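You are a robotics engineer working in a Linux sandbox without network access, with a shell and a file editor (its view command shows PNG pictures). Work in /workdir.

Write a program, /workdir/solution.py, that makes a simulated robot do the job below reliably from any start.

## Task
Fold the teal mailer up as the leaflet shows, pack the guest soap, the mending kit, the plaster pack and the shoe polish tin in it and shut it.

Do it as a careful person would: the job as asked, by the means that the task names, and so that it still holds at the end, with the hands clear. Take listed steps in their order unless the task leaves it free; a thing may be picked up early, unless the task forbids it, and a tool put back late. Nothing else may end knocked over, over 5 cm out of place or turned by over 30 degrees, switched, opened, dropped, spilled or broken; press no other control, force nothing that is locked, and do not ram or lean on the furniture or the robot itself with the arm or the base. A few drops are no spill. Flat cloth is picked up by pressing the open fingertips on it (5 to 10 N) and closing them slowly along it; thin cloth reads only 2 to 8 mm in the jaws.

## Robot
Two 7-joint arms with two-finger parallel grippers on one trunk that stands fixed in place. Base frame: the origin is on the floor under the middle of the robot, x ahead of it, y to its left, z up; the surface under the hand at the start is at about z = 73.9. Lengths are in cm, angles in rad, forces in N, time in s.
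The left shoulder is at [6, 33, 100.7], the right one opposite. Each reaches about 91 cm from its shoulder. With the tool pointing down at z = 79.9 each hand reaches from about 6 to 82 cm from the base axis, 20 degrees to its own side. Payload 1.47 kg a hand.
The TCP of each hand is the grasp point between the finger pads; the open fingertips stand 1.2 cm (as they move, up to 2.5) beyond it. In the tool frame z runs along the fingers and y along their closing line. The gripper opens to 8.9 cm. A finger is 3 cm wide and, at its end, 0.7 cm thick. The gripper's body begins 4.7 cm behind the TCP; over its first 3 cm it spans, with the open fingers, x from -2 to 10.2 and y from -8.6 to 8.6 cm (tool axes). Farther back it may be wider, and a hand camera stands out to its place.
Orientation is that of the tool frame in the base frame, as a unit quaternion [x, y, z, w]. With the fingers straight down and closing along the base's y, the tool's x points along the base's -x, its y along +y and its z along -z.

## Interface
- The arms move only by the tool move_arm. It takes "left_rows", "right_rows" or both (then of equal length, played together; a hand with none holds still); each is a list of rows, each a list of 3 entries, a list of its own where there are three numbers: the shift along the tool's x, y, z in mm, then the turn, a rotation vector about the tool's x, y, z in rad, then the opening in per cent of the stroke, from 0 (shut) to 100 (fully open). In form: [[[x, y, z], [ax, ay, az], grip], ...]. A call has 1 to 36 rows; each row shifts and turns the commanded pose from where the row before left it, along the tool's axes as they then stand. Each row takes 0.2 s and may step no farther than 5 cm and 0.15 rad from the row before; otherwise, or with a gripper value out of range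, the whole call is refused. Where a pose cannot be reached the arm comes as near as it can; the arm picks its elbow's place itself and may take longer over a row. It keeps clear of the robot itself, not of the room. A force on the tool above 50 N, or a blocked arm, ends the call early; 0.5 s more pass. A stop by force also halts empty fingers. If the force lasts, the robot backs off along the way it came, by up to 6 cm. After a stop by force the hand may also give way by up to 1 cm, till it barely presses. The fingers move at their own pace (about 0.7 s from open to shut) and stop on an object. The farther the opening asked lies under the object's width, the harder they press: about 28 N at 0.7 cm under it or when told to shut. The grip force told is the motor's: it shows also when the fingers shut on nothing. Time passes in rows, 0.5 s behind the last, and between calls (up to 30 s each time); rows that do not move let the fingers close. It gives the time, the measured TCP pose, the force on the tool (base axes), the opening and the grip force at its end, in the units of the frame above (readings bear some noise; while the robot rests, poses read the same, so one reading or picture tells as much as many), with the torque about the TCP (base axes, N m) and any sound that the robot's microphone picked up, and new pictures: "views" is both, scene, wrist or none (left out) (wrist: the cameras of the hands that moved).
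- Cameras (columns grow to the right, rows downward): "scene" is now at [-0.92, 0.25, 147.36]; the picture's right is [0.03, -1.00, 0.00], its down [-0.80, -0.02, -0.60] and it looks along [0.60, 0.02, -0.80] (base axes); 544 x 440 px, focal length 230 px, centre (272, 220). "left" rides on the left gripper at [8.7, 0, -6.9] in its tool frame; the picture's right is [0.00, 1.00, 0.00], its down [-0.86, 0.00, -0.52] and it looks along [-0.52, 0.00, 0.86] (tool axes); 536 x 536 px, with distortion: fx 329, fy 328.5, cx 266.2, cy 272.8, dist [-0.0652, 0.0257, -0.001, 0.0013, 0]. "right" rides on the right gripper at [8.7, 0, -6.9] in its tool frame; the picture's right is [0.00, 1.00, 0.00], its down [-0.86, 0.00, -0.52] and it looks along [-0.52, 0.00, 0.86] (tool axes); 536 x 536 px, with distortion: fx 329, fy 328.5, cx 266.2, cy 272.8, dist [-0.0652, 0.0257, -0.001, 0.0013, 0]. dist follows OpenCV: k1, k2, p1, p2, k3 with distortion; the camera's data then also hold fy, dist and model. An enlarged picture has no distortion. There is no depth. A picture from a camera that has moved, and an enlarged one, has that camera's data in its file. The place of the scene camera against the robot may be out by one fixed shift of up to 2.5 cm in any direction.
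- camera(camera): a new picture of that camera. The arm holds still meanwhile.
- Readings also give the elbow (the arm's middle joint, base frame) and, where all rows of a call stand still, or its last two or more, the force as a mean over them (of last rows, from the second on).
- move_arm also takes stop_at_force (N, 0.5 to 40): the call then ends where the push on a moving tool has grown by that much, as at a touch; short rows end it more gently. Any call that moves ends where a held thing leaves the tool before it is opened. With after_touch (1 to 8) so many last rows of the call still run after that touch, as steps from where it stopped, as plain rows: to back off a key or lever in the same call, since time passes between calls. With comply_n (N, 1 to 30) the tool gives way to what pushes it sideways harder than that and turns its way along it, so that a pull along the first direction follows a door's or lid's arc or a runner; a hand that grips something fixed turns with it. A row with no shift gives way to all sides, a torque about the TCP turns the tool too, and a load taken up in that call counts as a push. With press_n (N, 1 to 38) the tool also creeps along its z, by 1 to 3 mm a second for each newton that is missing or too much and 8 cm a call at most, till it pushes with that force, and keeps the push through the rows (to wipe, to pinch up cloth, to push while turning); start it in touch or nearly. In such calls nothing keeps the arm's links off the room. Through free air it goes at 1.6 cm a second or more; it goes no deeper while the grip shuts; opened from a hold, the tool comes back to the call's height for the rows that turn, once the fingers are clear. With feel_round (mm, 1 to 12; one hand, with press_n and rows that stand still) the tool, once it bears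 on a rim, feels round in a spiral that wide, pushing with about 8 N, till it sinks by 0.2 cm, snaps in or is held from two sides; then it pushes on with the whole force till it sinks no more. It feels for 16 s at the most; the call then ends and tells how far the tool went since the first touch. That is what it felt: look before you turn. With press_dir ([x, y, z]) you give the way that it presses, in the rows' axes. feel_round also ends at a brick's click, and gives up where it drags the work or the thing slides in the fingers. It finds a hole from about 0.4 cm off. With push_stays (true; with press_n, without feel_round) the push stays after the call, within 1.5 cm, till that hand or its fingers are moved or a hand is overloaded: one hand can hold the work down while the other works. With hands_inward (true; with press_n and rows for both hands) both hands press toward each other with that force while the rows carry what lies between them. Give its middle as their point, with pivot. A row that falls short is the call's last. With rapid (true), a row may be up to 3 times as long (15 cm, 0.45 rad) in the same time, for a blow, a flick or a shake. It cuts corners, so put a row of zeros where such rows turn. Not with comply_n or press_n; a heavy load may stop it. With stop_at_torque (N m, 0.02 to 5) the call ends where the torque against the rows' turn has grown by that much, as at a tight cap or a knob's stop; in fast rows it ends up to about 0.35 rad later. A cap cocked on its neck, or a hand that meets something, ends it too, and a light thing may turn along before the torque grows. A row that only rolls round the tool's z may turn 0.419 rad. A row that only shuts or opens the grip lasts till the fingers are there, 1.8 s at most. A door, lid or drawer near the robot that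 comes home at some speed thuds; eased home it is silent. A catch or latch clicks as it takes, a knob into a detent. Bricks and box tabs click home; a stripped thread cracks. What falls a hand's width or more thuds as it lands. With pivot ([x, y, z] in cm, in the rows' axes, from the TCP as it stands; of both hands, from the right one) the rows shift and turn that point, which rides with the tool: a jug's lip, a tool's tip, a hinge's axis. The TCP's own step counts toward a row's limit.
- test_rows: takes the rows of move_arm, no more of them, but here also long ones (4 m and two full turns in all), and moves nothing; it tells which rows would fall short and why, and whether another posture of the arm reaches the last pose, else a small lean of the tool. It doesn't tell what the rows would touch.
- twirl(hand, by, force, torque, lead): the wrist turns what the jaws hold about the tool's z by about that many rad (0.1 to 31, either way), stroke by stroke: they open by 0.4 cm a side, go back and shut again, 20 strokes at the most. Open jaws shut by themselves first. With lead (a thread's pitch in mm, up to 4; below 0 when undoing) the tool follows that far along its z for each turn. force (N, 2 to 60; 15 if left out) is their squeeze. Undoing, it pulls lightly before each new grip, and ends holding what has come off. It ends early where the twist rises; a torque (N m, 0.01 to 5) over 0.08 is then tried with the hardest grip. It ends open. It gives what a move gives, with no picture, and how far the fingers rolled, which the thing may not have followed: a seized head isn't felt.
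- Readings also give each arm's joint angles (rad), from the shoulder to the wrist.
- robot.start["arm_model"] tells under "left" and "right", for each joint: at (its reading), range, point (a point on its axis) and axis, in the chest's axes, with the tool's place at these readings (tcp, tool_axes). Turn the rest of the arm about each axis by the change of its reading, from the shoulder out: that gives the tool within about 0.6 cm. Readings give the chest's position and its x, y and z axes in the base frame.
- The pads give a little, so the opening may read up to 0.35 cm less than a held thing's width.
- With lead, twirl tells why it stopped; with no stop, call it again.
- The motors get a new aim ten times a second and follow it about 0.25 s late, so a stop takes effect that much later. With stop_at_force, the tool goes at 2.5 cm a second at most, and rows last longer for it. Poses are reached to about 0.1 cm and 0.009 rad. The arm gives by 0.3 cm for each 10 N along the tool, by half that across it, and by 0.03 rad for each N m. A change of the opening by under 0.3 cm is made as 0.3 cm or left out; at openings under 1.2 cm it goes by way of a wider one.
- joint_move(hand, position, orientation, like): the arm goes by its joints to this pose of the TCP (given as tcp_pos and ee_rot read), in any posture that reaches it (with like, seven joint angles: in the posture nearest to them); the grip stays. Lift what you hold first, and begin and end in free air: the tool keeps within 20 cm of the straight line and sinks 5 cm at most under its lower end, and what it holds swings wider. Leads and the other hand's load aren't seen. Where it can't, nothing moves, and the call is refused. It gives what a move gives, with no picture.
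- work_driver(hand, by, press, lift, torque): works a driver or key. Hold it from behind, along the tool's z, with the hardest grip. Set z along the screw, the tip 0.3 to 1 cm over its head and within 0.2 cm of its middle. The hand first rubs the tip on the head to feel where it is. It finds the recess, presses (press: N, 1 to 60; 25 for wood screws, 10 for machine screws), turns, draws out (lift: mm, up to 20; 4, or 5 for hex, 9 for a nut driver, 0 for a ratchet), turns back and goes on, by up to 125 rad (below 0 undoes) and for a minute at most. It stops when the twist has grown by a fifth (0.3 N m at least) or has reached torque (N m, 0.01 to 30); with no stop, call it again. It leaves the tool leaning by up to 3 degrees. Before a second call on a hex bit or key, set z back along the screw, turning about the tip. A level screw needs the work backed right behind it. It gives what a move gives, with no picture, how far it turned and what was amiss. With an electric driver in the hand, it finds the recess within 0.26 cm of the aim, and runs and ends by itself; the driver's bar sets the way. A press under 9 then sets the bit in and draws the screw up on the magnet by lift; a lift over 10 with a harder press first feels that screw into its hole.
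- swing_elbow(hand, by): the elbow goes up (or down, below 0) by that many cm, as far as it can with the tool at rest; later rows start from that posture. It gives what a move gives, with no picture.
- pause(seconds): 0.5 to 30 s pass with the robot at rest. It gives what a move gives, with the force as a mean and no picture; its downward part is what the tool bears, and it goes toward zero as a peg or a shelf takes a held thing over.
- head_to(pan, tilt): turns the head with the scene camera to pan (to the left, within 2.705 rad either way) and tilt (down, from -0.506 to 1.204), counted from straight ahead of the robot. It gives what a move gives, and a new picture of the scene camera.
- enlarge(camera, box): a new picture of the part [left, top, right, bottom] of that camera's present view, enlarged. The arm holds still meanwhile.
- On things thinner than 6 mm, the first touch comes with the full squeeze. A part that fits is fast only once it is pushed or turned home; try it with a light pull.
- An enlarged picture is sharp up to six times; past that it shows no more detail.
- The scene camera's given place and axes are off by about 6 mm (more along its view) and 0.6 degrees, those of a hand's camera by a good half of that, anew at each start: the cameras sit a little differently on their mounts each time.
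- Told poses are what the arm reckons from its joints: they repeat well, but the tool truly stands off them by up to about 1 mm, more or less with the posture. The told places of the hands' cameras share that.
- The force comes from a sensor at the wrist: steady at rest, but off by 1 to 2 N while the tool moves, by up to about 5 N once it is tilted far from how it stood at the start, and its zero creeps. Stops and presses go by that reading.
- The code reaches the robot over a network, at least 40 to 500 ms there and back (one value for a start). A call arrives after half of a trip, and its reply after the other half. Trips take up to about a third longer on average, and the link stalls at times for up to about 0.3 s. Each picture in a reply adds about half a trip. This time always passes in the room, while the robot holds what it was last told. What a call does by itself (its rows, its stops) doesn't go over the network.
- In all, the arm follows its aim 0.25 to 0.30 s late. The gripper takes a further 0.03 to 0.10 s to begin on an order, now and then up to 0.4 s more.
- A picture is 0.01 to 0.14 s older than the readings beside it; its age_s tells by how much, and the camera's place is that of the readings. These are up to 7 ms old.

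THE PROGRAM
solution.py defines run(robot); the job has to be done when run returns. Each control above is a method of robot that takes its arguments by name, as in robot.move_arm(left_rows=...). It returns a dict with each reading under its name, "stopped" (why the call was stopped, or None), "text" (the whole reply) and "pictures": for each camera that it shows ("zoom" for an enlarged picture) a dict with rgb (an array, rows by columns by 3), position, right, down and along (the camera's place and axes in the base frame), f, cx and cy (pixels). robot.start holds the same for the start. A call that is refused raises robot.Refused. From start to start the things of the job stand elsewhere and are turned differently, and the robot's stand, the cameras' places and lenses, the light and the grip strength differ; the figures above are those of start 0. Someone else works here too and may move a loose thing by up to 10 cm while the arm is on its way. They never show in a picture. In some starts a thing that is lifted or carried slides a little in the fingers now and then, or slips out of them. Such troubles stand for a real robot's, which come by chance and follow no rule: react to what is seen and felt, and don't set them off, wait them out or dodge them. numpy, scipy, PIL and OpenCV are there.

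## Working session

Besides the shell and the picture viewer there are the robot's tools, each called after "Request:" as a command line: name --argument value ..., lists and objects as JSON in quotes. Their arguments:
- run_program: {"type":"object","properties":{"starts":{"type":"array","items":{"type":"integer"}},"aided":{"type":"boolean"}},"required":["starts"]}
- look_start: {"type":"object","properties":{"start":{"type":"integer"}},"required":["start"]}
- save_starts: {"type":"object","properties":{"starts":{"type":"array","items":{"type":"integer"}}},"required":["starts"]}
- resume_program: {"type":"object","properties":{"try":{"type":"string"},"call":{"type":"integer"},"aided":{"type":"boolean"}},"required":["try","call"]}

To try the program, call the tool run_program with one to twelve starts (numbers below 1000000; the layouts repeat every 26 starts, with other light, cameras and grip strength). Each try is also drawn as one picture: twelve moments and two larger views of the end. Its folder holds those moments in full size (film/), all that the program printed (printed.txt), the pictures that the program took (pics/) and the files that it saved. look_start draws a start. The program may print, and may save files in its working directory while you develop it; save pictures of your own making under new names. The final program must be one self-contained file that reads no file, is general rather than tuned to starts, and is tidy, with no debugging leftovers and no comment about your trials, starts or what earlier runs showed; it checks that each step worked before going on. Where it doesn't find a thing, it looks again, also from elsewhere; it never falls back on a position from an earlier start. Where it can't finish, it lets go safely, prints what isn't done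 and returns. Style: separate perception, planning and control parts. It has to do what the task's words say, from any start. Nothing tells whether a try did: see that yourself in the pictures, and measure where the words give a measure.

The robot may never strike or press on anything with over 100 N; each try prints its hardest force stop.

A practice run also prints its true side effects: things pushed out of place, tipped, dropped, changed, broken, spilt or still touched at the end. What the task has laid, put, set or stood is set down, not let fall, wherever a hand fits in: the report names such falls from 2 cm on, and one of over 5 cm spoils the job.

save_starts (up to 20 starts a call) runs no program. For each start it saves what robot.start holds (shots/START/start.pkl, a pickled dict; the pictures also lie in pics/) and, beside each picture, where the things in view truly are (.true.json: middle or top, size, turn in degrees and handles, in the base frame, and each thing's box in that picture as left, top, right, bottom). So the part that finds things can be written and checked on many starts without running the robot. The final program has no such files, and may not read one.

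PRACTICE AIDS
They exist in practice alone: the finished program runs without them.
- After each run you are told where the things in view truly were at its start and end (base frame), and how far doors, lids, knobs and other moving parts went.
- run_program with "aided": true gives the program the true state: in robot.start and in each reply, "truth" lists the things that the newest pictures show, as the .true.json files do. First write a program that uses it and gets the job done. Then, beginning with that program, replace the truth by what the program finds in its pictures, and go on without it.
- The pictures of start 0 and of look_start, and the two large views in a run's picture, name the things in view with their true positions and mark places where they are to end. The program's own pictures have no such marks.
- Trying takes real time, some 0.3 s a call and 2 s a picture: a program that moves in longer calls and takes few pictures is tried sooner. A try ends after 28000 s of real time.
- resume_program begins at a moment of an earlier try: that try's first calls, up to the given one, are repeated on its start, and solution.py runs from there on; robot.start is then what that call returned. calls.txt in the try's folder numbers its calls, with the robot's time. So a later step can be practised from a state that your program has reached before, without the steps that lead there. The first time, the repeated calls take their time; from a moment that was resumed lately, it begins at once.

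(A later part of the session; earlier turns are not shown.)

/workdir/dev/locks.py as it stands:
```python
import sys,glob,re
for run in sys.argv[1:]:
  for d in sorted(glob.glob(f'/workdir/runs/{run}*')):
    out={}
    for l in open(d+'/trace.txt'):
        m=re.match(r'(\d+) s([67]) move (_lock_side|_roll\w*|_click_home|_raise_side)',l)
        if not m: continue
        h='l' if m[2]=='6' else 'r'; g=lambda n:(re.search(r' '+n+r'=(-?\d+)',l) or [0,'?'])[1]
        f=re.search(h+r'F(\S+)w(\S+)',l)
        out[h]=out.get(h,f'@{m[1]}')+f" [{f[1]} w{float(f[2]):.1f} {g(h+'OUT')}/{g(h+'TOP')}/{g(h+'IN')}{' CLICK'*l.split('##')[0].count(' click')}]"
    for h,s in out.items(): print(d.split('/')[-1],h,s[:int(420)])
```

Request:
run_program --starts '[137,138,140,144]' --aided true

```text
start 137: the program ran to its end; ended at 468 s after 247 calls; force stops 0; side effects: none; picture: runs/061_start137/film.png
truly, at the start (base frame, cm): teal mailer middle [50.7, -9.6, 74.7], turned -90.0 degrees; guest soap middle [47.6, 25.0, 75.5], turned 42.0 degrees; teal mailer inside top [51.1, -9.6, 74.9], turned -90.0 degrees; mending kit middle [58.0, 16.9, 75.4], turned 170.0 degrees; plaster pack middle [48.4, -39.7, 75.4], turned -169.0 degrees; shoe polish tin middle [61.1, -34.3, 75.4], turned 23.0 degrees; teal mailer right inner wall middle [50.6, -29.0, 74.7], turned to 0.0 degrees (shut 90.0, open 0.0); teal mailer left inner wall middle [50.7, 9.8, 74.7], turned to 0.0 degrees (shut 90.0, open 0.0); teal mailer right wall top middle [50.6, -25.6, 74.7], turned to 0.0 degrees (shut 90.0, open 0.0); teal mailer left wall top middle [50.7, 6.4, 74.7], turned to 0.0 degrees (shut 90.0, open 0.0); teal mailer right front ear middle [42.3, -21.2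, 74.7], turned to -0.0 degrees (shut 90.0, open 0.0); teal mailer left front ear middle [42.4, 2.0, 74.7], turned to -0.0 degrees (shut 90.0, open 0.0); teal mailer right outer wall middle [50.6, -22.3, 74.7], turned to -0.0 degrees (shut 90.0, open 0.0); teal mailer left outer wall middle [50.7, 3.0, 74.7], turned to -0.0 degrees (shut 90.0, open 0.0); teal mailer left back ear middle [59.0, 2.0, 74.7], turned to 0.0 degrees (shut 90.0, open 0.0); teal mailer right back ear middle [58.9, -21.3, 74.7], turned to 0.0 degrees (shut 90.0, open 0.0)
truly, at the end (base frame, cm): teal mailer middle [50.6, -0.3, 74.7], turned -90.0 degrees; guest soap middle [47.9, 35.8, 75.5], turned 42.0 degrees; teal mailer inside top [51.0, -0.3, 74.9], turned -90.0 degrees; mending kit middle [66.8, 28.8, 75.4], turned 170.0 degrees; plaster pack middle [48.4, -39.7, 75.4], turned -169.0 degrees; shoe polish tin middle [61.1, -34.3, 75.4], turned 23.0 degrees; teal mailer right lid wing middle [57.1, -11.1, 86.0], turned to -0.0 degrees (shut 90.0, open 0.0); teal mailer left lid wing middle [57.2, 10.3, 86.0], turned to -0.3 degrees (shut 90.0, open 0.0); teal mailer right wall top middle [50.5, -9.6, 80.8], turned to 93.0 degrees (shut 90.0, open 0.0); teal mailer left wall top middle [50.6, 8.9, 80.8], turned to 92.0 degrees (shut 90.0, open 0.0); teal mailer right outer wall middle [50.5, -9.9, 77.8], turned to 89.5 degrees (shut 90.0, open 0.0); teal mailer right back ear middle [53.6, -9.6, 77.7], turned to 89.5 degrees (shut 90.0, open 0.0); teal mailer right front ear middle [47.5, -9.6, 77.7], turned to 89.5 degrees (shut 90.0, open 0.0); teal mailer left outer wall middle [50.6, 9.3, 77.8], turned to 89.5 degrees (shut 90.0, open 0.0); teal mailer right inner wall middle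 [50.5, -9.2, 77.8], turned to 86.4 degrees (shut 90.0, open 0.0); teal mailer left front ear middle [47.6, 8.9, 77.7], turned to 89.5 degrees (shut 90.0, open 0.0)
truly, parts that move: teal mailer right inner wall turns from 90 (shut) to 0 (open) degrees: 0 at the start, 0 to 107.8 on the way, 86.4 at the end; teal mailer left inner wall turns from 90 (shut) to 0 (open) degrees: 0 at the start, 0 to 108.3 on the way, 87.3 at the end; teal mailer right wall top turns from 90 (shut) to 0 (open) degrees: 0 at the start, 0 to 98.2 on the way, 93 at the end; teal mailer left wall top turns from 90 (shut) to 0 (open) degrees: 0 at the start, -0.4 to 97.2 on the way, 92 at the end; teal mailer right front ear turns from 90 (shut) to 0 (open) degrees: -0 at the start, -26.2 to 172 on the way, 89.5 at the end; teal mailer left front ear turns from 90 (shut) to 0 (open) degrees: -0 at the start, -26.2 to 172 on the way, 89.5 at the end; teal mailer right outer wall turns from 90 (shut) to 0 (open) degrees: -0 at the start, -0 to 90.4 on the way, 89.5 at the end; teal mailer left outer wall turns from 90 (shut) to 0 (open) degrees: -0 at the start, -0 to 90.4 on the way, 89.5 at the end
FAULT early 170
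Setback: the back wall's ear has slipped from the jaws

start 138: the program ran to its end; ended at 805 s after 392 calls; force stops 0; side effects: none; picture: runs/061_start138/film.png
truly, at the start (base frame, cm): teal mailer middle [43.3, 10.9, 73.7], turned -81.0 degrees; guest soap middle [56.5, 38.1, 74.4], turned 114.0 degrees; teal mailer inside top [43.7, 11.0, 73.8], turned -81.0 degrees; mending kit middle [64.5, 49.6, 74.4], turned 153.0 degrees; plaster pack middle [57.8, -6.2, 74.4], turned -96.0 degrees; shoe polish tin middle [52.4, -21.8, 74.4], turned 168.0 degrees; teal mailer left inner wall middle [40.2, 30.0, 73.7], turned to 0.0 degrees (shut 90.0, open 0.0); teal mailer right wall top middle [45.9, -4.9, 73.7], turned to 0.0 degrees (shut 90.0, open 0.0); teal mailer right inner wall middle [46.5, -8.2, 73.7], turned to 0.0 degrees (shut 90.0, open 0.0); teal mailer right outer wall middle [45.4, -1.6, 73.7], turned to -0.0 degrees (shut 90.0, open 0.0); teal mailer left wall top middle [40.8, 26.8, 73.7], turned to 0.0 degrees (shut 90.0, open 0.0); teal mailer right front ear middle [37.0, -1.9, 73.7], turned to -0.0 degrees (shut 90.0, open 0.0); teal mailer right back ear middle [53.4, 0.8, 73.7], turned to 0.0 degrees (shut 90.0, open 0.0); teal mailer left back ear middle [49.7, 23.7, 73.7], turned to 0.0 degrees (shut 90.0, open 0.0); teal mailer left outer wall middle [41.3, 23.4, 73.7], turned to -0.0 degrees (shut 90.0, open 0.0); teal mailer left lid wing middle [58.2, 24.2, 73.7], turned to 0.0 degrees (shut 90.0, open 0.0)
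truly, at the end (base frame, cm): teal mailer middle [45.2, 0.1, 73.7], turned -82.0 degrees; guest soap middle [56.5, 38.1, 74.4], turned 114.0 degrees; teal mailer inside top [45.6, 0.2, 73.8], turned -82.0 degrees; mending kit middle [64.5, 49.6, 74.4], turned 153.0 degrees; plaster pack middle [50.8, -36.0, 74.4], turned -98.0 degrees; shoe polish tin middle [61.4, -31.0, 74.4], turned 168.0 degrees; teal mailer right inner wall middle [47.9, -19.1, 73.8], turned to -0.0 degrees (shut 90.0, open 0.0); teal mailer left lid wing middle [55.1, 12.3, 83.2], turned to -1.1 degrees (shut 90.0, open 0.0); teal mailer left wall top middle [43.4, 13.5, 78.7], turned to 32.3 degrees (shut 90.0, open 0.0); teal mailer right wall top middle [47.5, -15.8, 73.8], turned to 0.0 degrees (shut 90.0, open 0.0); teal mailer left inner wall middle [43.7, 10.9, 80.3], turned to 73.4 degrees (shut 90.0, open 0.0); teal mailer right lid wing middle [58.0, -8.9, 83.3], turned to 0.3 degrees (shut 90.0, open 0.0); teal mailer left back ear middle [48.5, 10.2, 77.3], turned to 82.7 degrees (shut 90.0, open 0.0); teal mailer left outer wall middle [43.6, 11.5, 76.0], turned to 50.0 degrees (shut 90.0, open 0.0); teal mailer right outer wall middle [47.0, -12.4, 73.7], turned to 0.8 degrees (shut 90.0, open 0.0); teal mailer right back ear middle [51.1, -8.7, 77.3], turned to 83.3 degrees (shut 90.0, open 0.0)
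truly, parts that move: teal mailer left inner wall turns from 90 (shut) to 0 (open) degrees: 0 at the start, 0 to 121.5 on the way, 73.4 at the end; teal mailer right wall top turns from 90 (shut) to 0 (open) degrees: 0 at the start, 0 to 0 on the way, 0 at the end; teal mailer right inner wall turns from 90 (shut) to 0 (open) degrees: 0 at the start, 0 to 0 on the way, -0 at the end; teal mailer right outer wall turns from 90 (shut) to 0 (open) degrees: -0 at the start, -0 to 6.5 on the way, 0.8 at the end; teal mailer left wall top turns from 90 (shut) to 0 (open) degrees: 0 at the start, 0 to 61.4 on the way, 32.3 at the end; teal mailer right front ear turns from 90 (shut) to 0 (open) degrees: -0 at the start, -32 to 170.3 on the way, 87 at the end; teal mailer right back ear turns from 90 (shut) to 0 (open) degrees: 0 at the start, -1.1 to 163.4 on the way, 83.3 at the end; teal mailer left back ear turns from 90 (shut) to 0 (open) degrees: 0 at the start, -1.1 to 162.3 on the way, 82.7 at the end
FAULT late 170
Setback: the side wall has not rolled over
Setback: the side wall did not click home
Setback: the side wall did not click home
Setback: the side wall did not click home
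Setback: the side wall did not click home
GAVE UP 6 locking the left wall

start 140: the program ran to its end; ended at 480 s after 230 calls; force stops 0; side effects: none; picture: runs/061_start140/film.png
truly, at the start (base frame, cm): teal mailer middle [49.5, -8.6, 75.1], turned -107.0 degrees; guest soap middle [57.7, 30.6, 75.9], turned 98.0 degrees; teal mailer inside top [49.9, -8.7, 75.3], turned -107.0 degrees; mending kit middle [71.8, 25.8, 75.8], turned -139.0 degrees; plaster pack middle [45.6, -37.4, 75.8], turned -53.0 degrees; shoe polish tin middle [54.2, -45.2, 75.8], turned 38.0 degrees; teal mailer right wall top middle [44.8, -23.9, 75.1], turned to 0.0 degrees (shut 90.0, open 0.0); teal mailer right inner wall middle [43.8, -27.1, 75.1], turned to 0.0 degrees (shut 90.0, open 0.0); teal mailer right outer wall middle [45.8, -20.7, 75.1], turned to -0.0 degrees (shut 90.0, open 0.0); teal mailer left front ear middle [45.0, 5.0, 75.1], turned to -0.0 degrees (shut 90.0, open 0.0); teal mailer right back ear middle [54.0, -22.1, 75.1], turned to 0.0 degrees (shut 90.0, open 0.0); teal mailer left wall top middle [54.3, 6.7, 75.1], turned to 0.0 degrees (shut 90.0, open 0.0); teal mailer left inner wall middle [55.2, 9.9, 75.1], turned to 0.0 degrees (shut 90.0, open 0.0); teal mailer left outer wall middle [53.3, 3.5, 75.1], turned to -0.0 degrees (shut 90.0, open 0.0); teal mailer right front ear middle [38.1, -17.2, 75.1], turned to -0.0 degrees (shut 90.0, open 0.0); teal mailer right lid wing middle [62.4, -23.7, 75.1], turned to 0.0 degrees (shut 90.0, open 0.0)
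truly, at the end (base frame, cm): teal mailer middle [50.4, 0.0, 75.1], turned -88.0 degrees; guest soap middle [60.6, 33.8, 75.9], turned 97.0 degrees; teal mailer inside top [50.8, 0.0, 75.3], turned -88.0 degrees; mending kit middle [71.8, 25.8, 75.8], turned -139.0 degrees; plaster pack middle [45.6, -37.4, 75.8], turned -53.0 degrees; shoe polish tin middle [54.2, -45.2, 75.8], turned 38.0 degrees; teal mailer left lid wing middle [56.7, 10.9, 86.4], turned to -1.1 degrees (shut 90.0, open 0.0); teal mailer right lid wing middle [57.4, -10.5, 86.4], turned to -0.6 degrees (shut 90.0, open 0.0); teal mailer right wall top middle [50.8, -9.3, 81.2], turned to 92.9 degrees (shut 90.0, open 0.0); teal mailer left wall top middle [50.1, 9.2, 81.2], turned to 92.2 degrees (shut 90.0, open 0.0); teal mailer right outer wall middle [50.8, -9.6, 78.2], turned to 89.5 degrees (shut 90.0, open 0.0); teal mailer left outer wall middle [50.1, 9.6, 78.2], turned to 89.5 degrees (shut 90.0, open 0.0); teal mailer right front ear middle [47.7, -9.4, 78.1], turned to 89.5 degrees (shut 90.0, open 0.0); teal mailer right back ear middle [53.8, -9.2, 78.1], turned to 89.5 degrees (shut 90.0, open 0.0); teal mailer left front ear middle [47.1, 9.1, 78.1], turned to 89.5 degrees (shut 90.0, open 0.0); teal mailer right inner wall middle [50.8, -8.9, 78.2], turned to 86.4 degrees (shut 90.0, open 0.0)
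truly, parts that move: teal mailer right wall top turns from 90 (shut) to 0 (open) degrees: 0 at the start, 0 to 98.2 on the way, 92.9 at the end; teal mailer right inner wall turns from 90 (shut) to 0 (open) degrees: 0 at the start, 0 to 109.3 on the way, 86.4 at the end; teal mailer right outer wall turns from 90 (shut) to 0 (open) degrees: -0 at the start, -0 to 90.4 on the way, 89.5 at the end; teal mailer left front ear turns from 90 (shut) to 0 (open) degrees: -0 at the start, -27.9 to 170.9 on the way, 89.5 at the end; teal mailer right back ear turns from 90 (shut) to 0 (open) degrees: 0 at the start, -1 to 160.3 on the way, 89.5 at the end; teal mailer left wall top turns from 90 (shut) to 0 (open) degrees: 0 at the start, -0.3 to 98.7 on the way, 92.2 at the end; teal mailer left inner wall turns from 90 (shut) to 0 (open) degrees: 0 at the start, 0 to 109 on the way, 87.1 at the end; teal mailer left outer wall turns from 90 (shut) to 0 (open) degrees: -0 at the start, -0 to 90.4 on the way, 89.5 at the end
FAULT early 154
Setback: the back wall's ear has slipped from the jaws

start 144: the program ran to its end; ended at 400 s after 207 calls; force stops 0; side effects: none; picture: runs/061_start144/film.png
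truly, at the start (base frame, cm): teal mailer middle [54.3, 11.4, 73.8], turned -110.0 degrees; guest soap middle [73.2, 31.2, 74.6], turned 35.0 degrees; teal mailer inside top [54.7, 11.3, 74.0], turned -110.0 degrees; mending kit middle [54.6, 44.6, 74.5], turned 15.0 degrees; plaster pack middle [52.2, -26.8, 74.5], turned 42.0 degrees; shoe polish tin middle [60.2, -14.2, 74.5], turned -165.0 degrees; teal mailer right inner wall middle [47.6, -6.7, 73.8], turned to 0.0 degrees (shut 90.0, open 0.0); teal mailer right wall top middle [48.7, -3.6, 73.8], turned to 0.0 degrees (shut 90.0, open 0.0); teal mailer right outer wall middle [49.9, -0.5, 73.8], turned to -0.0 degrees (shut 90.0, open 0.0); teal mailer right front ear middle [42.5, 3.4, 73.8], turned to -0.0 degrees (shut 90.0, open 0.0); teal mailer right back ear middle [58.0, -2.4, 73.8], turned to 0.0 degrees (shut 90.0, open 0.0); teal mailer left front ear middle [50.5, 25.2, 73.8], turned to -0.0 degrees (shut 90.0, open 0.0); teal mailer right lid wing middle [66.3, -4.4, 73.8], turned to 0.0 degrees (shut 90.0, open 0.0); teal mailer front wall middle [46.4, 14.3, 73.8], turned to 0.0 degrees (shut 90.0, open 0.0); teal mailer back wall middle [62.2, 8.5, 73.8], turned to -0.0 degrees (shut 90.0, open 0.0); teal mailer left outer wall middle [58.7, 23.3, 73.8], turned to -0.0 degrees (shut 90.0, open 0.0)
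truly, at the end (base frame, cm): teal mailer middle [51.3, 0.4, 73.8], turned -89.0 degrees; guest soap middle [73.2, 31.2, 74.6], turned 35.0 degrees; teal mailer inside top [51.7, 0.4, 74.0], turned -89.0 degrees; mending kit middle [54.6, 44.6, 74.5], turned 15.0 degrees; plaster pack middle [52.1, -36.0, 74.5], turned 42.0 degrees; shoe polish tin middle [66.2, -29.1, 74.5], turned -165.0 degrees; teal mailer left lid wing middle [57.5, 11.3, 85.1], turned to 0.6 degrees (shut 90.0, open 0.0); teal mailer right lid wing middle [58.1, -10.1, 85.1], turned to -0.1 degrees (shut 90.0, open 0.0); teal mailer left wall top middle [51.0, 9.7, 79.9], turned to 92.0 degrees (shut 90.0, open 0.0); teal mailer right wall top middle [51.5, -8.8, 79.9], turned to 92.9 degrees (shut 90.0, open 0.0); teal mailer left outer wall middle [51.0, 10.0, 76.9], turned to 89.5 degrees (shut 90.0, open 0.0); teal mailer left front ear middle [48.0, 9.6, 76.8], turned to 89.5 degrees (shut 90.0, open 0.0); teal mailer left inner wall middle [51.0, 9.3, 76.9], turned to 87.3 degrees (shut 90.0, open 0.0); teal mailer right outer wall middle [51.5, -9.2, 76.9], turned to 89.5 degrees (shut 90.0, open 0.0); teal mailer right back ear middle [54.6, -8.8, 76.8], turned to 89.5 degrees (shut 90.0, open 0.0); teal mailer right inner wall middle [51.5, -8.5, 76.9], turned to 86.4 degrees (shut 90.0, open 0.0)
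truly, parts that move: teal mailer right inner wall turns from 90 (shut) to 0 (open) degrees: 0 at the start, 0 to 108.4 on the way, 86.4 at the end; teal mailer right wall top turns from 90 (shut) to 0 (open) degrees: 0 at the start, 0 to 98.5 on the way, 92.9 at the end; teal mailer right outer wall turns from 90 (shut) to 0 (open) degrees: -0 at the start, -0 to 90.4 on the way, 89.5 at the end; teal mailer right front ear turns from 90 (shut) to 0 (open) degrees: -0 at the start, -30.9 to 172 on the way, 89.5 at the end; teal mailer right back ear turns from 90 (shut) to 0 (open) degrees: 0 at the start, -1.1 to 164 on the way, 89.5 at the end; teal mailer left front ear turns from 90 (shut) to 0 (open) degrees: -0 at the start, -30.9 to 171.3 on the way, 89.5 at the end; teal mailer right lid wing turns from 90 (shut) to 0 (open) degrees: 0 at the start, -5.4 to 21.1 on the way, -0.1 at the end; teal mailer front wall turns from 90 (shut) to 0 (open) degrees: 0 at the start, 0 to 148.4 on the way, 87.8 at the end
FAULT late 167
```

```bash
cd /workdir && wc -l src/*.py && python3 dev/locks.py 061_start138
```

```text
   350 src/10_geometry.py
   227 src/20_perception.py
   180 src/25_table.py
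   268 src/30_planning.py
   183 src/35_folding.py
   179 src/40_control.py
   696 src/50_job.py
    24 src/60_run.py
  2107 total
061_start138 l @168 [1,-1,0 w0.0 ?/?/?] [1,2,1 w0.0 4/2/2] [1,0,0 w0.0 23/8/7] [0,0,0 w0.0 87/7/6] [0,0,3 w6.0 90/61/16] [-1,1,6 w2.6 89/51/87] [1,-3,6 w3.6 89/42/108] [1,-6,0 w3.0 90/41/114] [1,-2,1 w3.6 51/32/65] [0,0,2 w2.5 88/48/93] [0,0,1 w2.8 89/54/105] [0,0,-2 w0.9 90/59/121] [0,-1,0 w1.6 90/58/117] [0,0,0 w0.0 51/34/77] [-5,1,22 w0.0 54/36/84] [0,0,0 w0.0 51/32/70] [1,-2,1 w3.6 51/32/70] [-1,0,1 w2.5 87/46/96] [0,0,1 w2.9 8
```

```bash
cd /workdir && cat src/50_job.py | head -420
```

```text
ROUGH_LEVEL = 74.0
# What the fits raise on a picture that shows nothing of what they look for.
UNREADABLE = ValueError, cv2.error


class Job:
    """The steps of the job. Each begins and ends with the hands at rest, and raises Setback if it did not work."""

    def __init__(self, robot):
        self.arms = Arms(robot)
        self.eyes = Eyes(robot, self.arms)
        self.mailer = self.edge = self.bench = self.room = None
        self.places = {}
        self.packed = {}
        self.overturned = set()
        self.locked = set()
        self.loaded_hand = None

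    def attempt(self, step, states=({},)):
        """Does a step; after a setback it lets go, looks how things stand and begins anew. True once it has worked."""
        for again in range(5):
            try:
                if again and self.room:
                    self.look(states=states)
                    self._take_stock()
                step()
                return True
            except (Setback, *UNREADABLE) as setback:
                print("Setback:", setback)
                self._let_go()
        return False

    def _let_go(self):
        """Sets down what is held in the air and takes both hands away."""
        arms = self.arms
        for hand in sorted(HAND, key=lambda hand: hand == self.loaded_hand):
            with suppress(Setback):
                if hand == self.loaded_hand and arms.holds(hand):
                    height = self.edge.local(arms.pose[hand].tip)[2]
                    arms.go(hand, arms.pose[hand].shifted(UP * (0.7 - height)), pace=SLOW, stop_at_force=5)
            with suppress(Setback):
                if np.linalg.norm(arms.pose[hand].tip - rest_pose(hand, self.bench).tip) > 1:
                    self._release(hand, min(arms.measured(hand).width + 1.2, STROKE))
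                    self._withdraw(hand)
        self.loaded_hand = None
        with suppress(Setback):
            self.rest()

    def _take_stock(self):
        """Finds the goods again that have been lost from sight or from the hand."""
        lost = [good for good in GOODS if good not in self.places and good not in self.packed]
        for good in self._search_goods(lost):
            if not (self.mailer.walled and (self._settle_inside(good) or self._find_overturned(good))):
                raise Setback(f"the {good.name} is not to be seen")

    # ---- Looking ----

    def survey(self):
        """Finds the blank, feels the table's height, aligns the cameras and finds the edge and the goods."""
        arms, eyes = self.arms, self.eyes
        eyes.errors = {camera: np.zeros(6) for camera in CAMERA_PLAY}
        arms.together({hand: [arms.pose[hand].opened(0)] for hand in HAND})
        for hand in HAND:
            arms.go_by_joints(hand, rest_pose(hand), easy_posture(hand, rest_pose(hand)))
        self.rest()
        blank = self._search_blank()
        middle, views, level = blank.site.point(6, 0, 0), [], None
        for hand in (nearer_hand(middle), -nearer_hand(middle)):
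            level = level or self._feel_level(hand, blank)
            for roll in (-90 * hand, 90 * hand):
                arms.go(hand, overlook(middle, hand, roll))
                views.append(eyes.wrist(hand))
            arms.go(hand, rest_pose(hand))
        self.rest()
        views.append(eyes.close_up(middle, 25))
        again, _ = fit_mailer(views[-1:], blank)
        if apart(again.site.origin, blank.site.origin) > 0.8:
            raise Setback("the blank has been moved")
        levelled = Mailer(Site(vec(*again.site.origin[:2], level), again.site.yaw), {})
        eyes.errors, self.mailer = calibrate(views, levelled)
        views = [view.corrected(eyes.errors[view.camera]) for view in views]
        middle = self.mailer.site.point(6, 0, 0)
        eyes.wood = {camera: wood_tone([view for view in views if view.camera == camera], middle)
                     for camera in CAMERA_PLAY}
        self.edge = front_edge(views[:-1], eyes.wood, middle)
        if self.edge is None:
            raise Setback("the table's edge is not to be seen")
        self.bench = work_bench(self.edge)
        if missing := self._search_goods(GOODS):
            raise Setback(f"the {missing[0].name} is not to be seen")
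        self.room = map_room(views + [eyes.scene()], eyes.wood, self.mailer, self.places.values())

    def _search_blank(self):
        for pan in (None, 0, -35, 35):
            if pan is not None:
                self.eyes.turn_head(pan, 50)
            view = self.eyes.scene()
            guesses = (Mailer(Site(vec(55, 0, ROUGH_LEVEL + error), 0), {}) for error in range(-4, 5, 2))
            fits = [fit_mailer([view], spot_mailer(view, guess, 80, 180)) for guess in guesses]
            blank, match = max(fits, key=lambda fit: fit[1])
            if match > 0.65:
                return blank
        raise Setback("the blank is not to be seen")

    def _feel_level(self, hand, blank):
        above = overlook(blank.site.point(4, 0, 0), hand, -90 * hand)
        above = replace(above, tip=vec(*blank.site.point(4, 0, 0)[:2], ROUGH_LEVEL + 3.5))
        self.arms.go(hand, above.shifted(UP * 6), above)
        if not self.arms.go(hand, above.shifted(-UP * 8), pace=0.3, stop_at_force=4):
            raise Setback("the table was not felt")
        level = self.arms.measured(hand).tip[2] - CARD
        self.arms.go(hand, above)
        return level

    def _search_goods(self, goods):
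        """Looks over the table from the head and from the hands. Gives those of the goods that it does not see."""
        missing = list(goods)
        for good in goods:
            self.places.pop(good, None)
            self.overturned.discard(good)
        views = self._views_of_table()
        while missing and (sight := next(views, None)):
            missing = [good for good in missing if not self._find(good, *sight)]
        self.rest()
        return missing

    def _find(self, good, view, around, radius):
        others, looks = self._others(good).values(), good.underside if good in self.overturned else good
        for place in find_good(view, self.eyes.wood, self.edge, looks, around, radius):
            alone = all(apart(place.origin, other.origin) > 3 for other in others)
            if alone and not self.mailer.encloses(place.origin):
                self.places[good] = place
                return True
        return False

    def _find_overturned(self, good):
        """A good that has glanced off the mailer's wall may lie on its face beside it."""
        site = self.mailer.site
        view = self.eyes.close_up(site.origin, 25)
        self.overturned.add(good)
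        return any(self._find(good, view, site.point(-3, 18 * side, 0), 15) for side in HAND)

    def _views_of_table(self):
        """Views to search, each with the middle and the radius of what it is good for."""
        site = self.mailer.site
        across = self.edge.local(site.origin)[1]
        if self.room:
            yield self.eyes.close_up(site.origin, 25), site.origin, 36
        for side in HAND:
            around = self.edge.point(22, across + 28 * side, 0)
            yield self.eyes.close_up(around, 28), around, 42
        for inward, sideways, side in product((14, 34), (25, 50), HAND):
            around = self.edge.point(inward, across + sideways * side, 0)
            hand = nearer_hand(around)
            self.arms.together({hand: [overlook(around, hand, 0)], -hand: [rest_pose(-hand, self.bench)]})
            yield self.eyes.wrist(hand), around, 42

    def _others(self, good):
        return {other: place for other, place in self.places.items() if other != good}

    def _obstacles(self, good):
        return np.vstack([self.mailer.cloud()] + [other.cloud(place) for other, place in self._others(good).items()])

    def look(self, *creases, hand=None, states=({},)):
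        """Measures where the mailer is and how far these creases are folded, also from a hand if one is named.

        Of several states that its folds may be in, the one that fits best is taken. Gives the head's view.
        """
        seen, match, view = self._sight_mailer(creases, hand, states)
        if match < 0.55:
            raise Setback("the mailer does not look as it should")
        self.mailer = seen
        return view

    def _sight_mailer(self, creases=(), hand=None, states=({},)):
        def best_fit(mailer):
            fits = [fit_mailer(views, mailer.refolded(state), (*creases, *state)) for state in states]
            return max(fits, key=lambda fit: merit(views, fit[0])) if len(fits) > 1 else fits[0]

        views = [self.eyes.close_up(self.mailer.site.point(5, 0, 4), 23)] + ([self.eyes.wrist(hand)] if hand else [])
        seen, match = best_fit(self.mailer)
        if match < 0.75:
            spotted = spot_mailer(self.eyes.scene(), self.mailer, 22, 60)
            views[0] = self.eyes.close_up(spotted.site.point(5, 0, 4), 23)
            seen, match = max((seen, match + 0.05), best_fit(spotted), key=lambda fit: fit[1])
        return seen, match, views[0]

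    def _confirm_place(self):
        """Raises Setback if the mailer is plainly seen beside its place; the arms may hide too much of it to tell."""
        seen, match, _ = self._sight_mailer()
        known = self.mailer.site
        if match > 0.7 and not stays(known, seen.site) and apart(known.origin, seen.site.origin) < 14:
            raise Setback("the mailer has been moved")

    # ---- Moves that many steps share ----

    def rest(self):
        """An arm that has wound itself up would swing its elbow wide, so it goes the last of the way by its joints."""
        arms, poses = self.arms, {hand: rest_pose(hand, self.bench) for hand in HAND}
        short = {hand: vec(0, -11 * hand, 0) * (arms.joints(hand)[2] > 1.6) for hand in HAND}
        if any(np.linalg.norm(pose.tcp - arms.pose[hand].tcp) > 0.3 for hand, pose in poses.items()):
            with suppress(OutOfReach):
                arms.together({hand: [pose.shifted(short[hand])] for hand, pose in poses.items()})
        for hand, pose in poses.items():
            posture, astray = easy_posture(hand, pose), np.linalg.norm(arms.measured(hand).tcp - pose.tcp) > 0.3
            if astray or np.abs(arms.joints(hand) - posture)[1:3].max() > 0.45:
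                arms.go_by_joints(hand, pose, posture)

    def _withdraw(self, hand):
        raised = self.arms.pose[hand].shifted(UP * 4)
        self.arms.go(hand, beside(raised, self.bench, hand) if self.bench else raised)

    def _note(self, folds):
        self.mailer = self.mailer.refolded(folds)

    def _take(self, hand, grip_on, opening, run_up=7.0, creases=()):
        """Brings the open jaws before the card, looks where it is just then and pinches it."""
        known, loose = self.mailer.site, not self.arms.holds(-hand)
        self.arms.go(hand, grip_on(self.mailer, hand).opened(opening).backed(run_up))
        self.look(*creases, hand=hand)
        if loose and not stays(known, self.mailer.site):
            raise Setback("the mailer has been moved")
        self._pinch(hand, grip_on(self.mailer, hand), opening, run_up)
        if loose:
            self._confirm_place()

    def _pinch(self, hand, grip, opening, run_up=7.0):
        self.arms.go(hand, grip.opened(opening).backed(run_up))
        self._approach(hand, grip.opened(opening))
        self.arms.go(hand, grip, grip)
        if not self.arms.holds(hand):
            raise Setback("the jaws missed the card")

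    def _approach(self, hand, *poses, newtons=14, pace=SLOW):
        if self.arms.go(hand, *poses, pace=pace, stop_at_force=newtons):
            raise Setback("something is in the hand's way")

    def _seat(self):
        """Slides the mailer back to the bench if it has come away from there."""
        site, bench = self.mailer.site, self.bench
        if apart(site.origin, bench.origin) > 3.5 or abs(wrap(site.yaw - bench.yaw)) > 10:
            hand = RIGHT if site.yaw > 10 else LEFT
            self._take(hand, front_grip, 4)
            self.mailer = replace(self.mailer, site=bench)
            self.arms.go(hand, front_grip(self.mailer, hand), pace=STEADY)
            self._unpinch(hand)
            self.rest()
            self.look()

    def _unpinch(self, hand, opening=3.0, run_up=7.0):
        free = self.arms.pose[hand].opened(opening)
        self.arms.go(hand, free, free, free.backed(run_up))

    # ---- Making room ----

    def lay_ready(self):
        """Sets the goods aside that are in the way and slides the blank to the table's edge."""
        goal = brink(self.edge, self.bench)
        for _ in range(7):
            self._clear(ground_needed(self.mailer.site, self.edge, self.bench))
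            if lies_at(self.mailer.site, goal):
                return
            self._slide_blank(*next_slide(self.mailer.site, goal, self.edge))
            self.rest()
            self.look()
        raise Setback("the blank does not come to the edge")

    def _slide_blank(self, notches, course):
        if len(course) < 2:
            raise Setback("the blank is out of the hands' reach")
        arms, stops = self.arms, [(course[0], 0.9), *((place, 0.15) for place in course), (course[-1], 0.9)]
        paths = {hand: [in_notch(place, notches[hand], hand, play) for place, play in stops] for hand in HAND}
        arms.together({hand: [path[0].shifted(UP * height) for height in (10, 2, 1)] for hand, path in paths.items()})
        shifts = {hand: self._touch_down(hand, path[0]) for hand, path in paths.items()}
        self._confirm_place()
        if arms.together({hand: [pose.shifted(shifts[hand]) for pose in path] for hand, path in paths.items()},
                         pace=0.4, stop_at_force=20):
            raise Setback("something holds the blank back")
        self.mailer = Mailer(course[-1], {})
        arms.together({hand: [path[-1].shifted(UP * 8)] for hand, path in paths.items()})

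    def _touch_down(self, hand, pose):
        """Sets the fingertips on the table with a light push. Gives the shift from the pose that this takes."""
        arms, wanted, sink = self.arms, self.arms.force(hand)[2] + 4, 0.0
        for _ in range(5):
            arms.go(hand, pose.shifted(-UP * sink), pace=0.2)
            missing = wanted - arms.force(hand)[2]
            if abs(missing) < 1.5:
                return -UP * sink
            sink += 0.025 * missing
        return UP * 0.1

    def _clear(self, outlines):
        blocking = [good for good, place in self.places.items() if in_the_way(place, outlines)]
        for good in sorted(blocking, key=lambda good: -apart(self.places[good].origin, self.bench.origin)):
            self._set_aside(good, outlines)
        if blocking:
            self.look()

    def _set_aside(self, good, outlines):
        arms, others, obstacles = self.arms, self._others(good).values(), self._obstacles(good)
        grip, start = self._pick(good, partial(moving_grip, obstacles=obstacles))
        end = spare_place(self.room, self.edge, outlines, others, grip.hand, start.origin)
        if end is None:
            raise Setback(f"there is no room for the {good.name}")
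        way = np.linspace(start.origin, end, 30)
        lift = UP * (2.6 if any(apart(way, other.origin).min() < 9 for other in others) else 1.0)
        held = arms.pose[grip.hand]
        moved = replace(grip, pose=held.shifted(end - start.origin))
        swing = turn_for_packing(good, moved, Place(end, start.yaw), obstacles)
        down = moved.pose.turned(end, UP, swing)
        arms.go(grip.hand, held.shifted(lift), moved.pose.shifted(lift), down.shifted(lift), pace=2.0, carrying=True)
        self._set_down(grip.hand, down.shifted(-UP * 0.1))
        self.places[good] = Place(end, start.yaw + swing)
        if start.standing:
            arms.go(grip.hand, tipped_over(arms.pose[grip.hand], self.places[good], self.mailer.site.origin), pace=SLOW)
        self._release(grip.hand, grip.span + 1.6)
        self.rest()

    def _reach_for(self, good, choose):
        """Brings the open jaws over the good, following it if it has been moved meanwhile."""
        looked_from = None
        for _ in range(5):
            grip = choose(good, self.places[good])
            if grip is None:
                del self.places[good]
                raise Setback(f"no hand can take the {good.name} as it lies")
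            hand, hover = grip.hand, grip.pose.backed(6)
            if looked_from and hover.resembles(looked_from):
                return grip
            high = hover.shifted(UP * 9 + unit(SHOULDER[hand] - hover.tip) * max(0, stretch(hover, hand) - 57))
            self.arms.together({hand: [beside(high, self.bench, hand, 20), high, hover],
                                -hand: [rest_pose(-hand, self.bench)]})
            self._find(good, self.eyes.wrist(hand), self.places.pop(good).origin, 14)
            if good not in self.places:
                break
            looked_from = hover
        raise Setback(f"the {good.name} is not seen from the hand")

    def _pick(self, good, choose):
        """Closes the jaws on the good, going after it if it is not where it was seen. Gives the grip and the place."""
        for _ in range(3):
            grip = self._reach_for(good, choose)
            self.arms.go(grip.hand, grip.pose.backed(4.5))
            if not self.arms.go(grip.hand, grip.pose, pace=SLOW, stop_at_force=8):
                self.arms.go(grip.hand, *[grip.pose.opened(grip.span - 0.45)] * 3)
                if self.arms.holds(grip.hand):
                    self.loaded_hand = grip.hand
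                    return grip, self.places.pop(good)
            self._release(grip.hand, grip.pose.width)
        raise Setback(f"the jaws do not get hold of the {good.name}")

    def _set_down(self, hand, *poses):
        self.arms.go(hand, *poses, pace=SLOW, stop_at_force=5, carrying=True)
        if not self.arms.holds(hand):
            raise Setback("the jaws have lost what they held")

    def _release(self, hand, opening):
        free = self.arms.pose[hand].opened(opening)
        self.arms.go(hand, free, free, free.backed(2), pace=STEADY)
        if hand == self.loaded_hand:
            self.loaded_hand = None
        self.arms.go(hand, free.backed(9))

    # ---- Folding ----

    def fold_front_wall(self):
        arms, site = self.arms, self.mailer.site
        pusher = LEFT if site.yaw < -15 else RIGHT
        hold, under = floor_hold(site, -pusher), front_push(site, pusher, -12)
        way_down = [under.shifted(site.direction(u, 0, z)) for u, z in ((-1, 13), (-3.5, 6), (-3, 0))]
        arms.go_by_joints(pusher, way_down[0], ELBOW_FORWARD)
        arms.together({-pusher: [hold.shifted(UP * 6)] * 3 + [hold], pusher: way_down})
        arms.press(-pusher, 30)
        self._confirm_place()
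        arms.go(pusher, under, *(front_push(site, pusher, angle) for angle in range(0, 151, 10)), pace=STEADY)
        arms.go(pusher, front_push(site, pusher, 158), front_push(site, pusher, 166), pace=SLOW)
        arms.go(pusher, *(front_push(site, pusher, angle) for angle in range(145, 69, -15)), pace=2)
        self._note(FRONT_STATES[0])
        arms.ease_off(-pusher)
        arms.together({pusher: [site.on(pusher).pose((-11, 6, 12), (-5, -5, 0))],
                       -pusher: [site.on(-pusher).pose((2, 8, 12), (0, 20, 0))]})
        self.rest()
        self.look(states=FRONT_STATES)
        if self.mailer.folds["front"] < 50:
            raise Setback("the front wall has not stayed up")
        self._note(FRONT_STATES[0])
        self.look()

    def fold_back_wall(self):
        """One hand tilts the blank up by its front wall; the other takes a wing and swings the lid over."""
        arms, bench = self.arms, self.bench
        holder = RIGHT if self.mailer.site.yaw > 10 else LEFT
        self._take(holder, front_grip, 4)
        hand, start, raised = -holder, self.mailer.site, held_up(bench, -holder, 0)
        halfway = Mailer(Site((start.origin + raised.site.origin) / 2, start.yaw + wrap(bench.yaw - start.yaw) / 2),
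                         {"front": 75, "floor": 18})
        self.loaded_hand, self.mailer = holder, replace(self.mailer, site=bench)
        arms.together({holder: [front_grip(halfway, holder), front_grip(raised, holder)],
                       hand: [raised.site.on(hand).pose((10, 26, -3), (10, 40, 0)),
                              wing_grip(raised, hand).opened(5).backed(8)]}, carrying=True)
        self._pinch(hand, wing_grip(raised, hand), 5, 8)
        states = [held_up(bench, hand, angle) for angle in (*range(10, 161, 10), 140)]
        states += [Mailer(bench, {"front": 78, "back": back, "lid": lid})
                   for back, lid in ((115, -20), (90, -8), (72, -13))]
        arms.together({holder: [front_grip(state, holder) for state in states],
                       hand: [wing_grip(state, hand) for state in states]}, pace=2, carrying=True)
        self.loaded_hand, self.mailer = None, states[-1]
        self._unpinch(hand, 5)
        self._unpinch(holder)
        self.look("back", hand=hand)
        if self.mailer.folds["back"] < 40:
            raise Setback("the back wall has not stayed up")
        self.rest()
        self.look()

    def fold_ears(self, hand):
        self._seat()
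```

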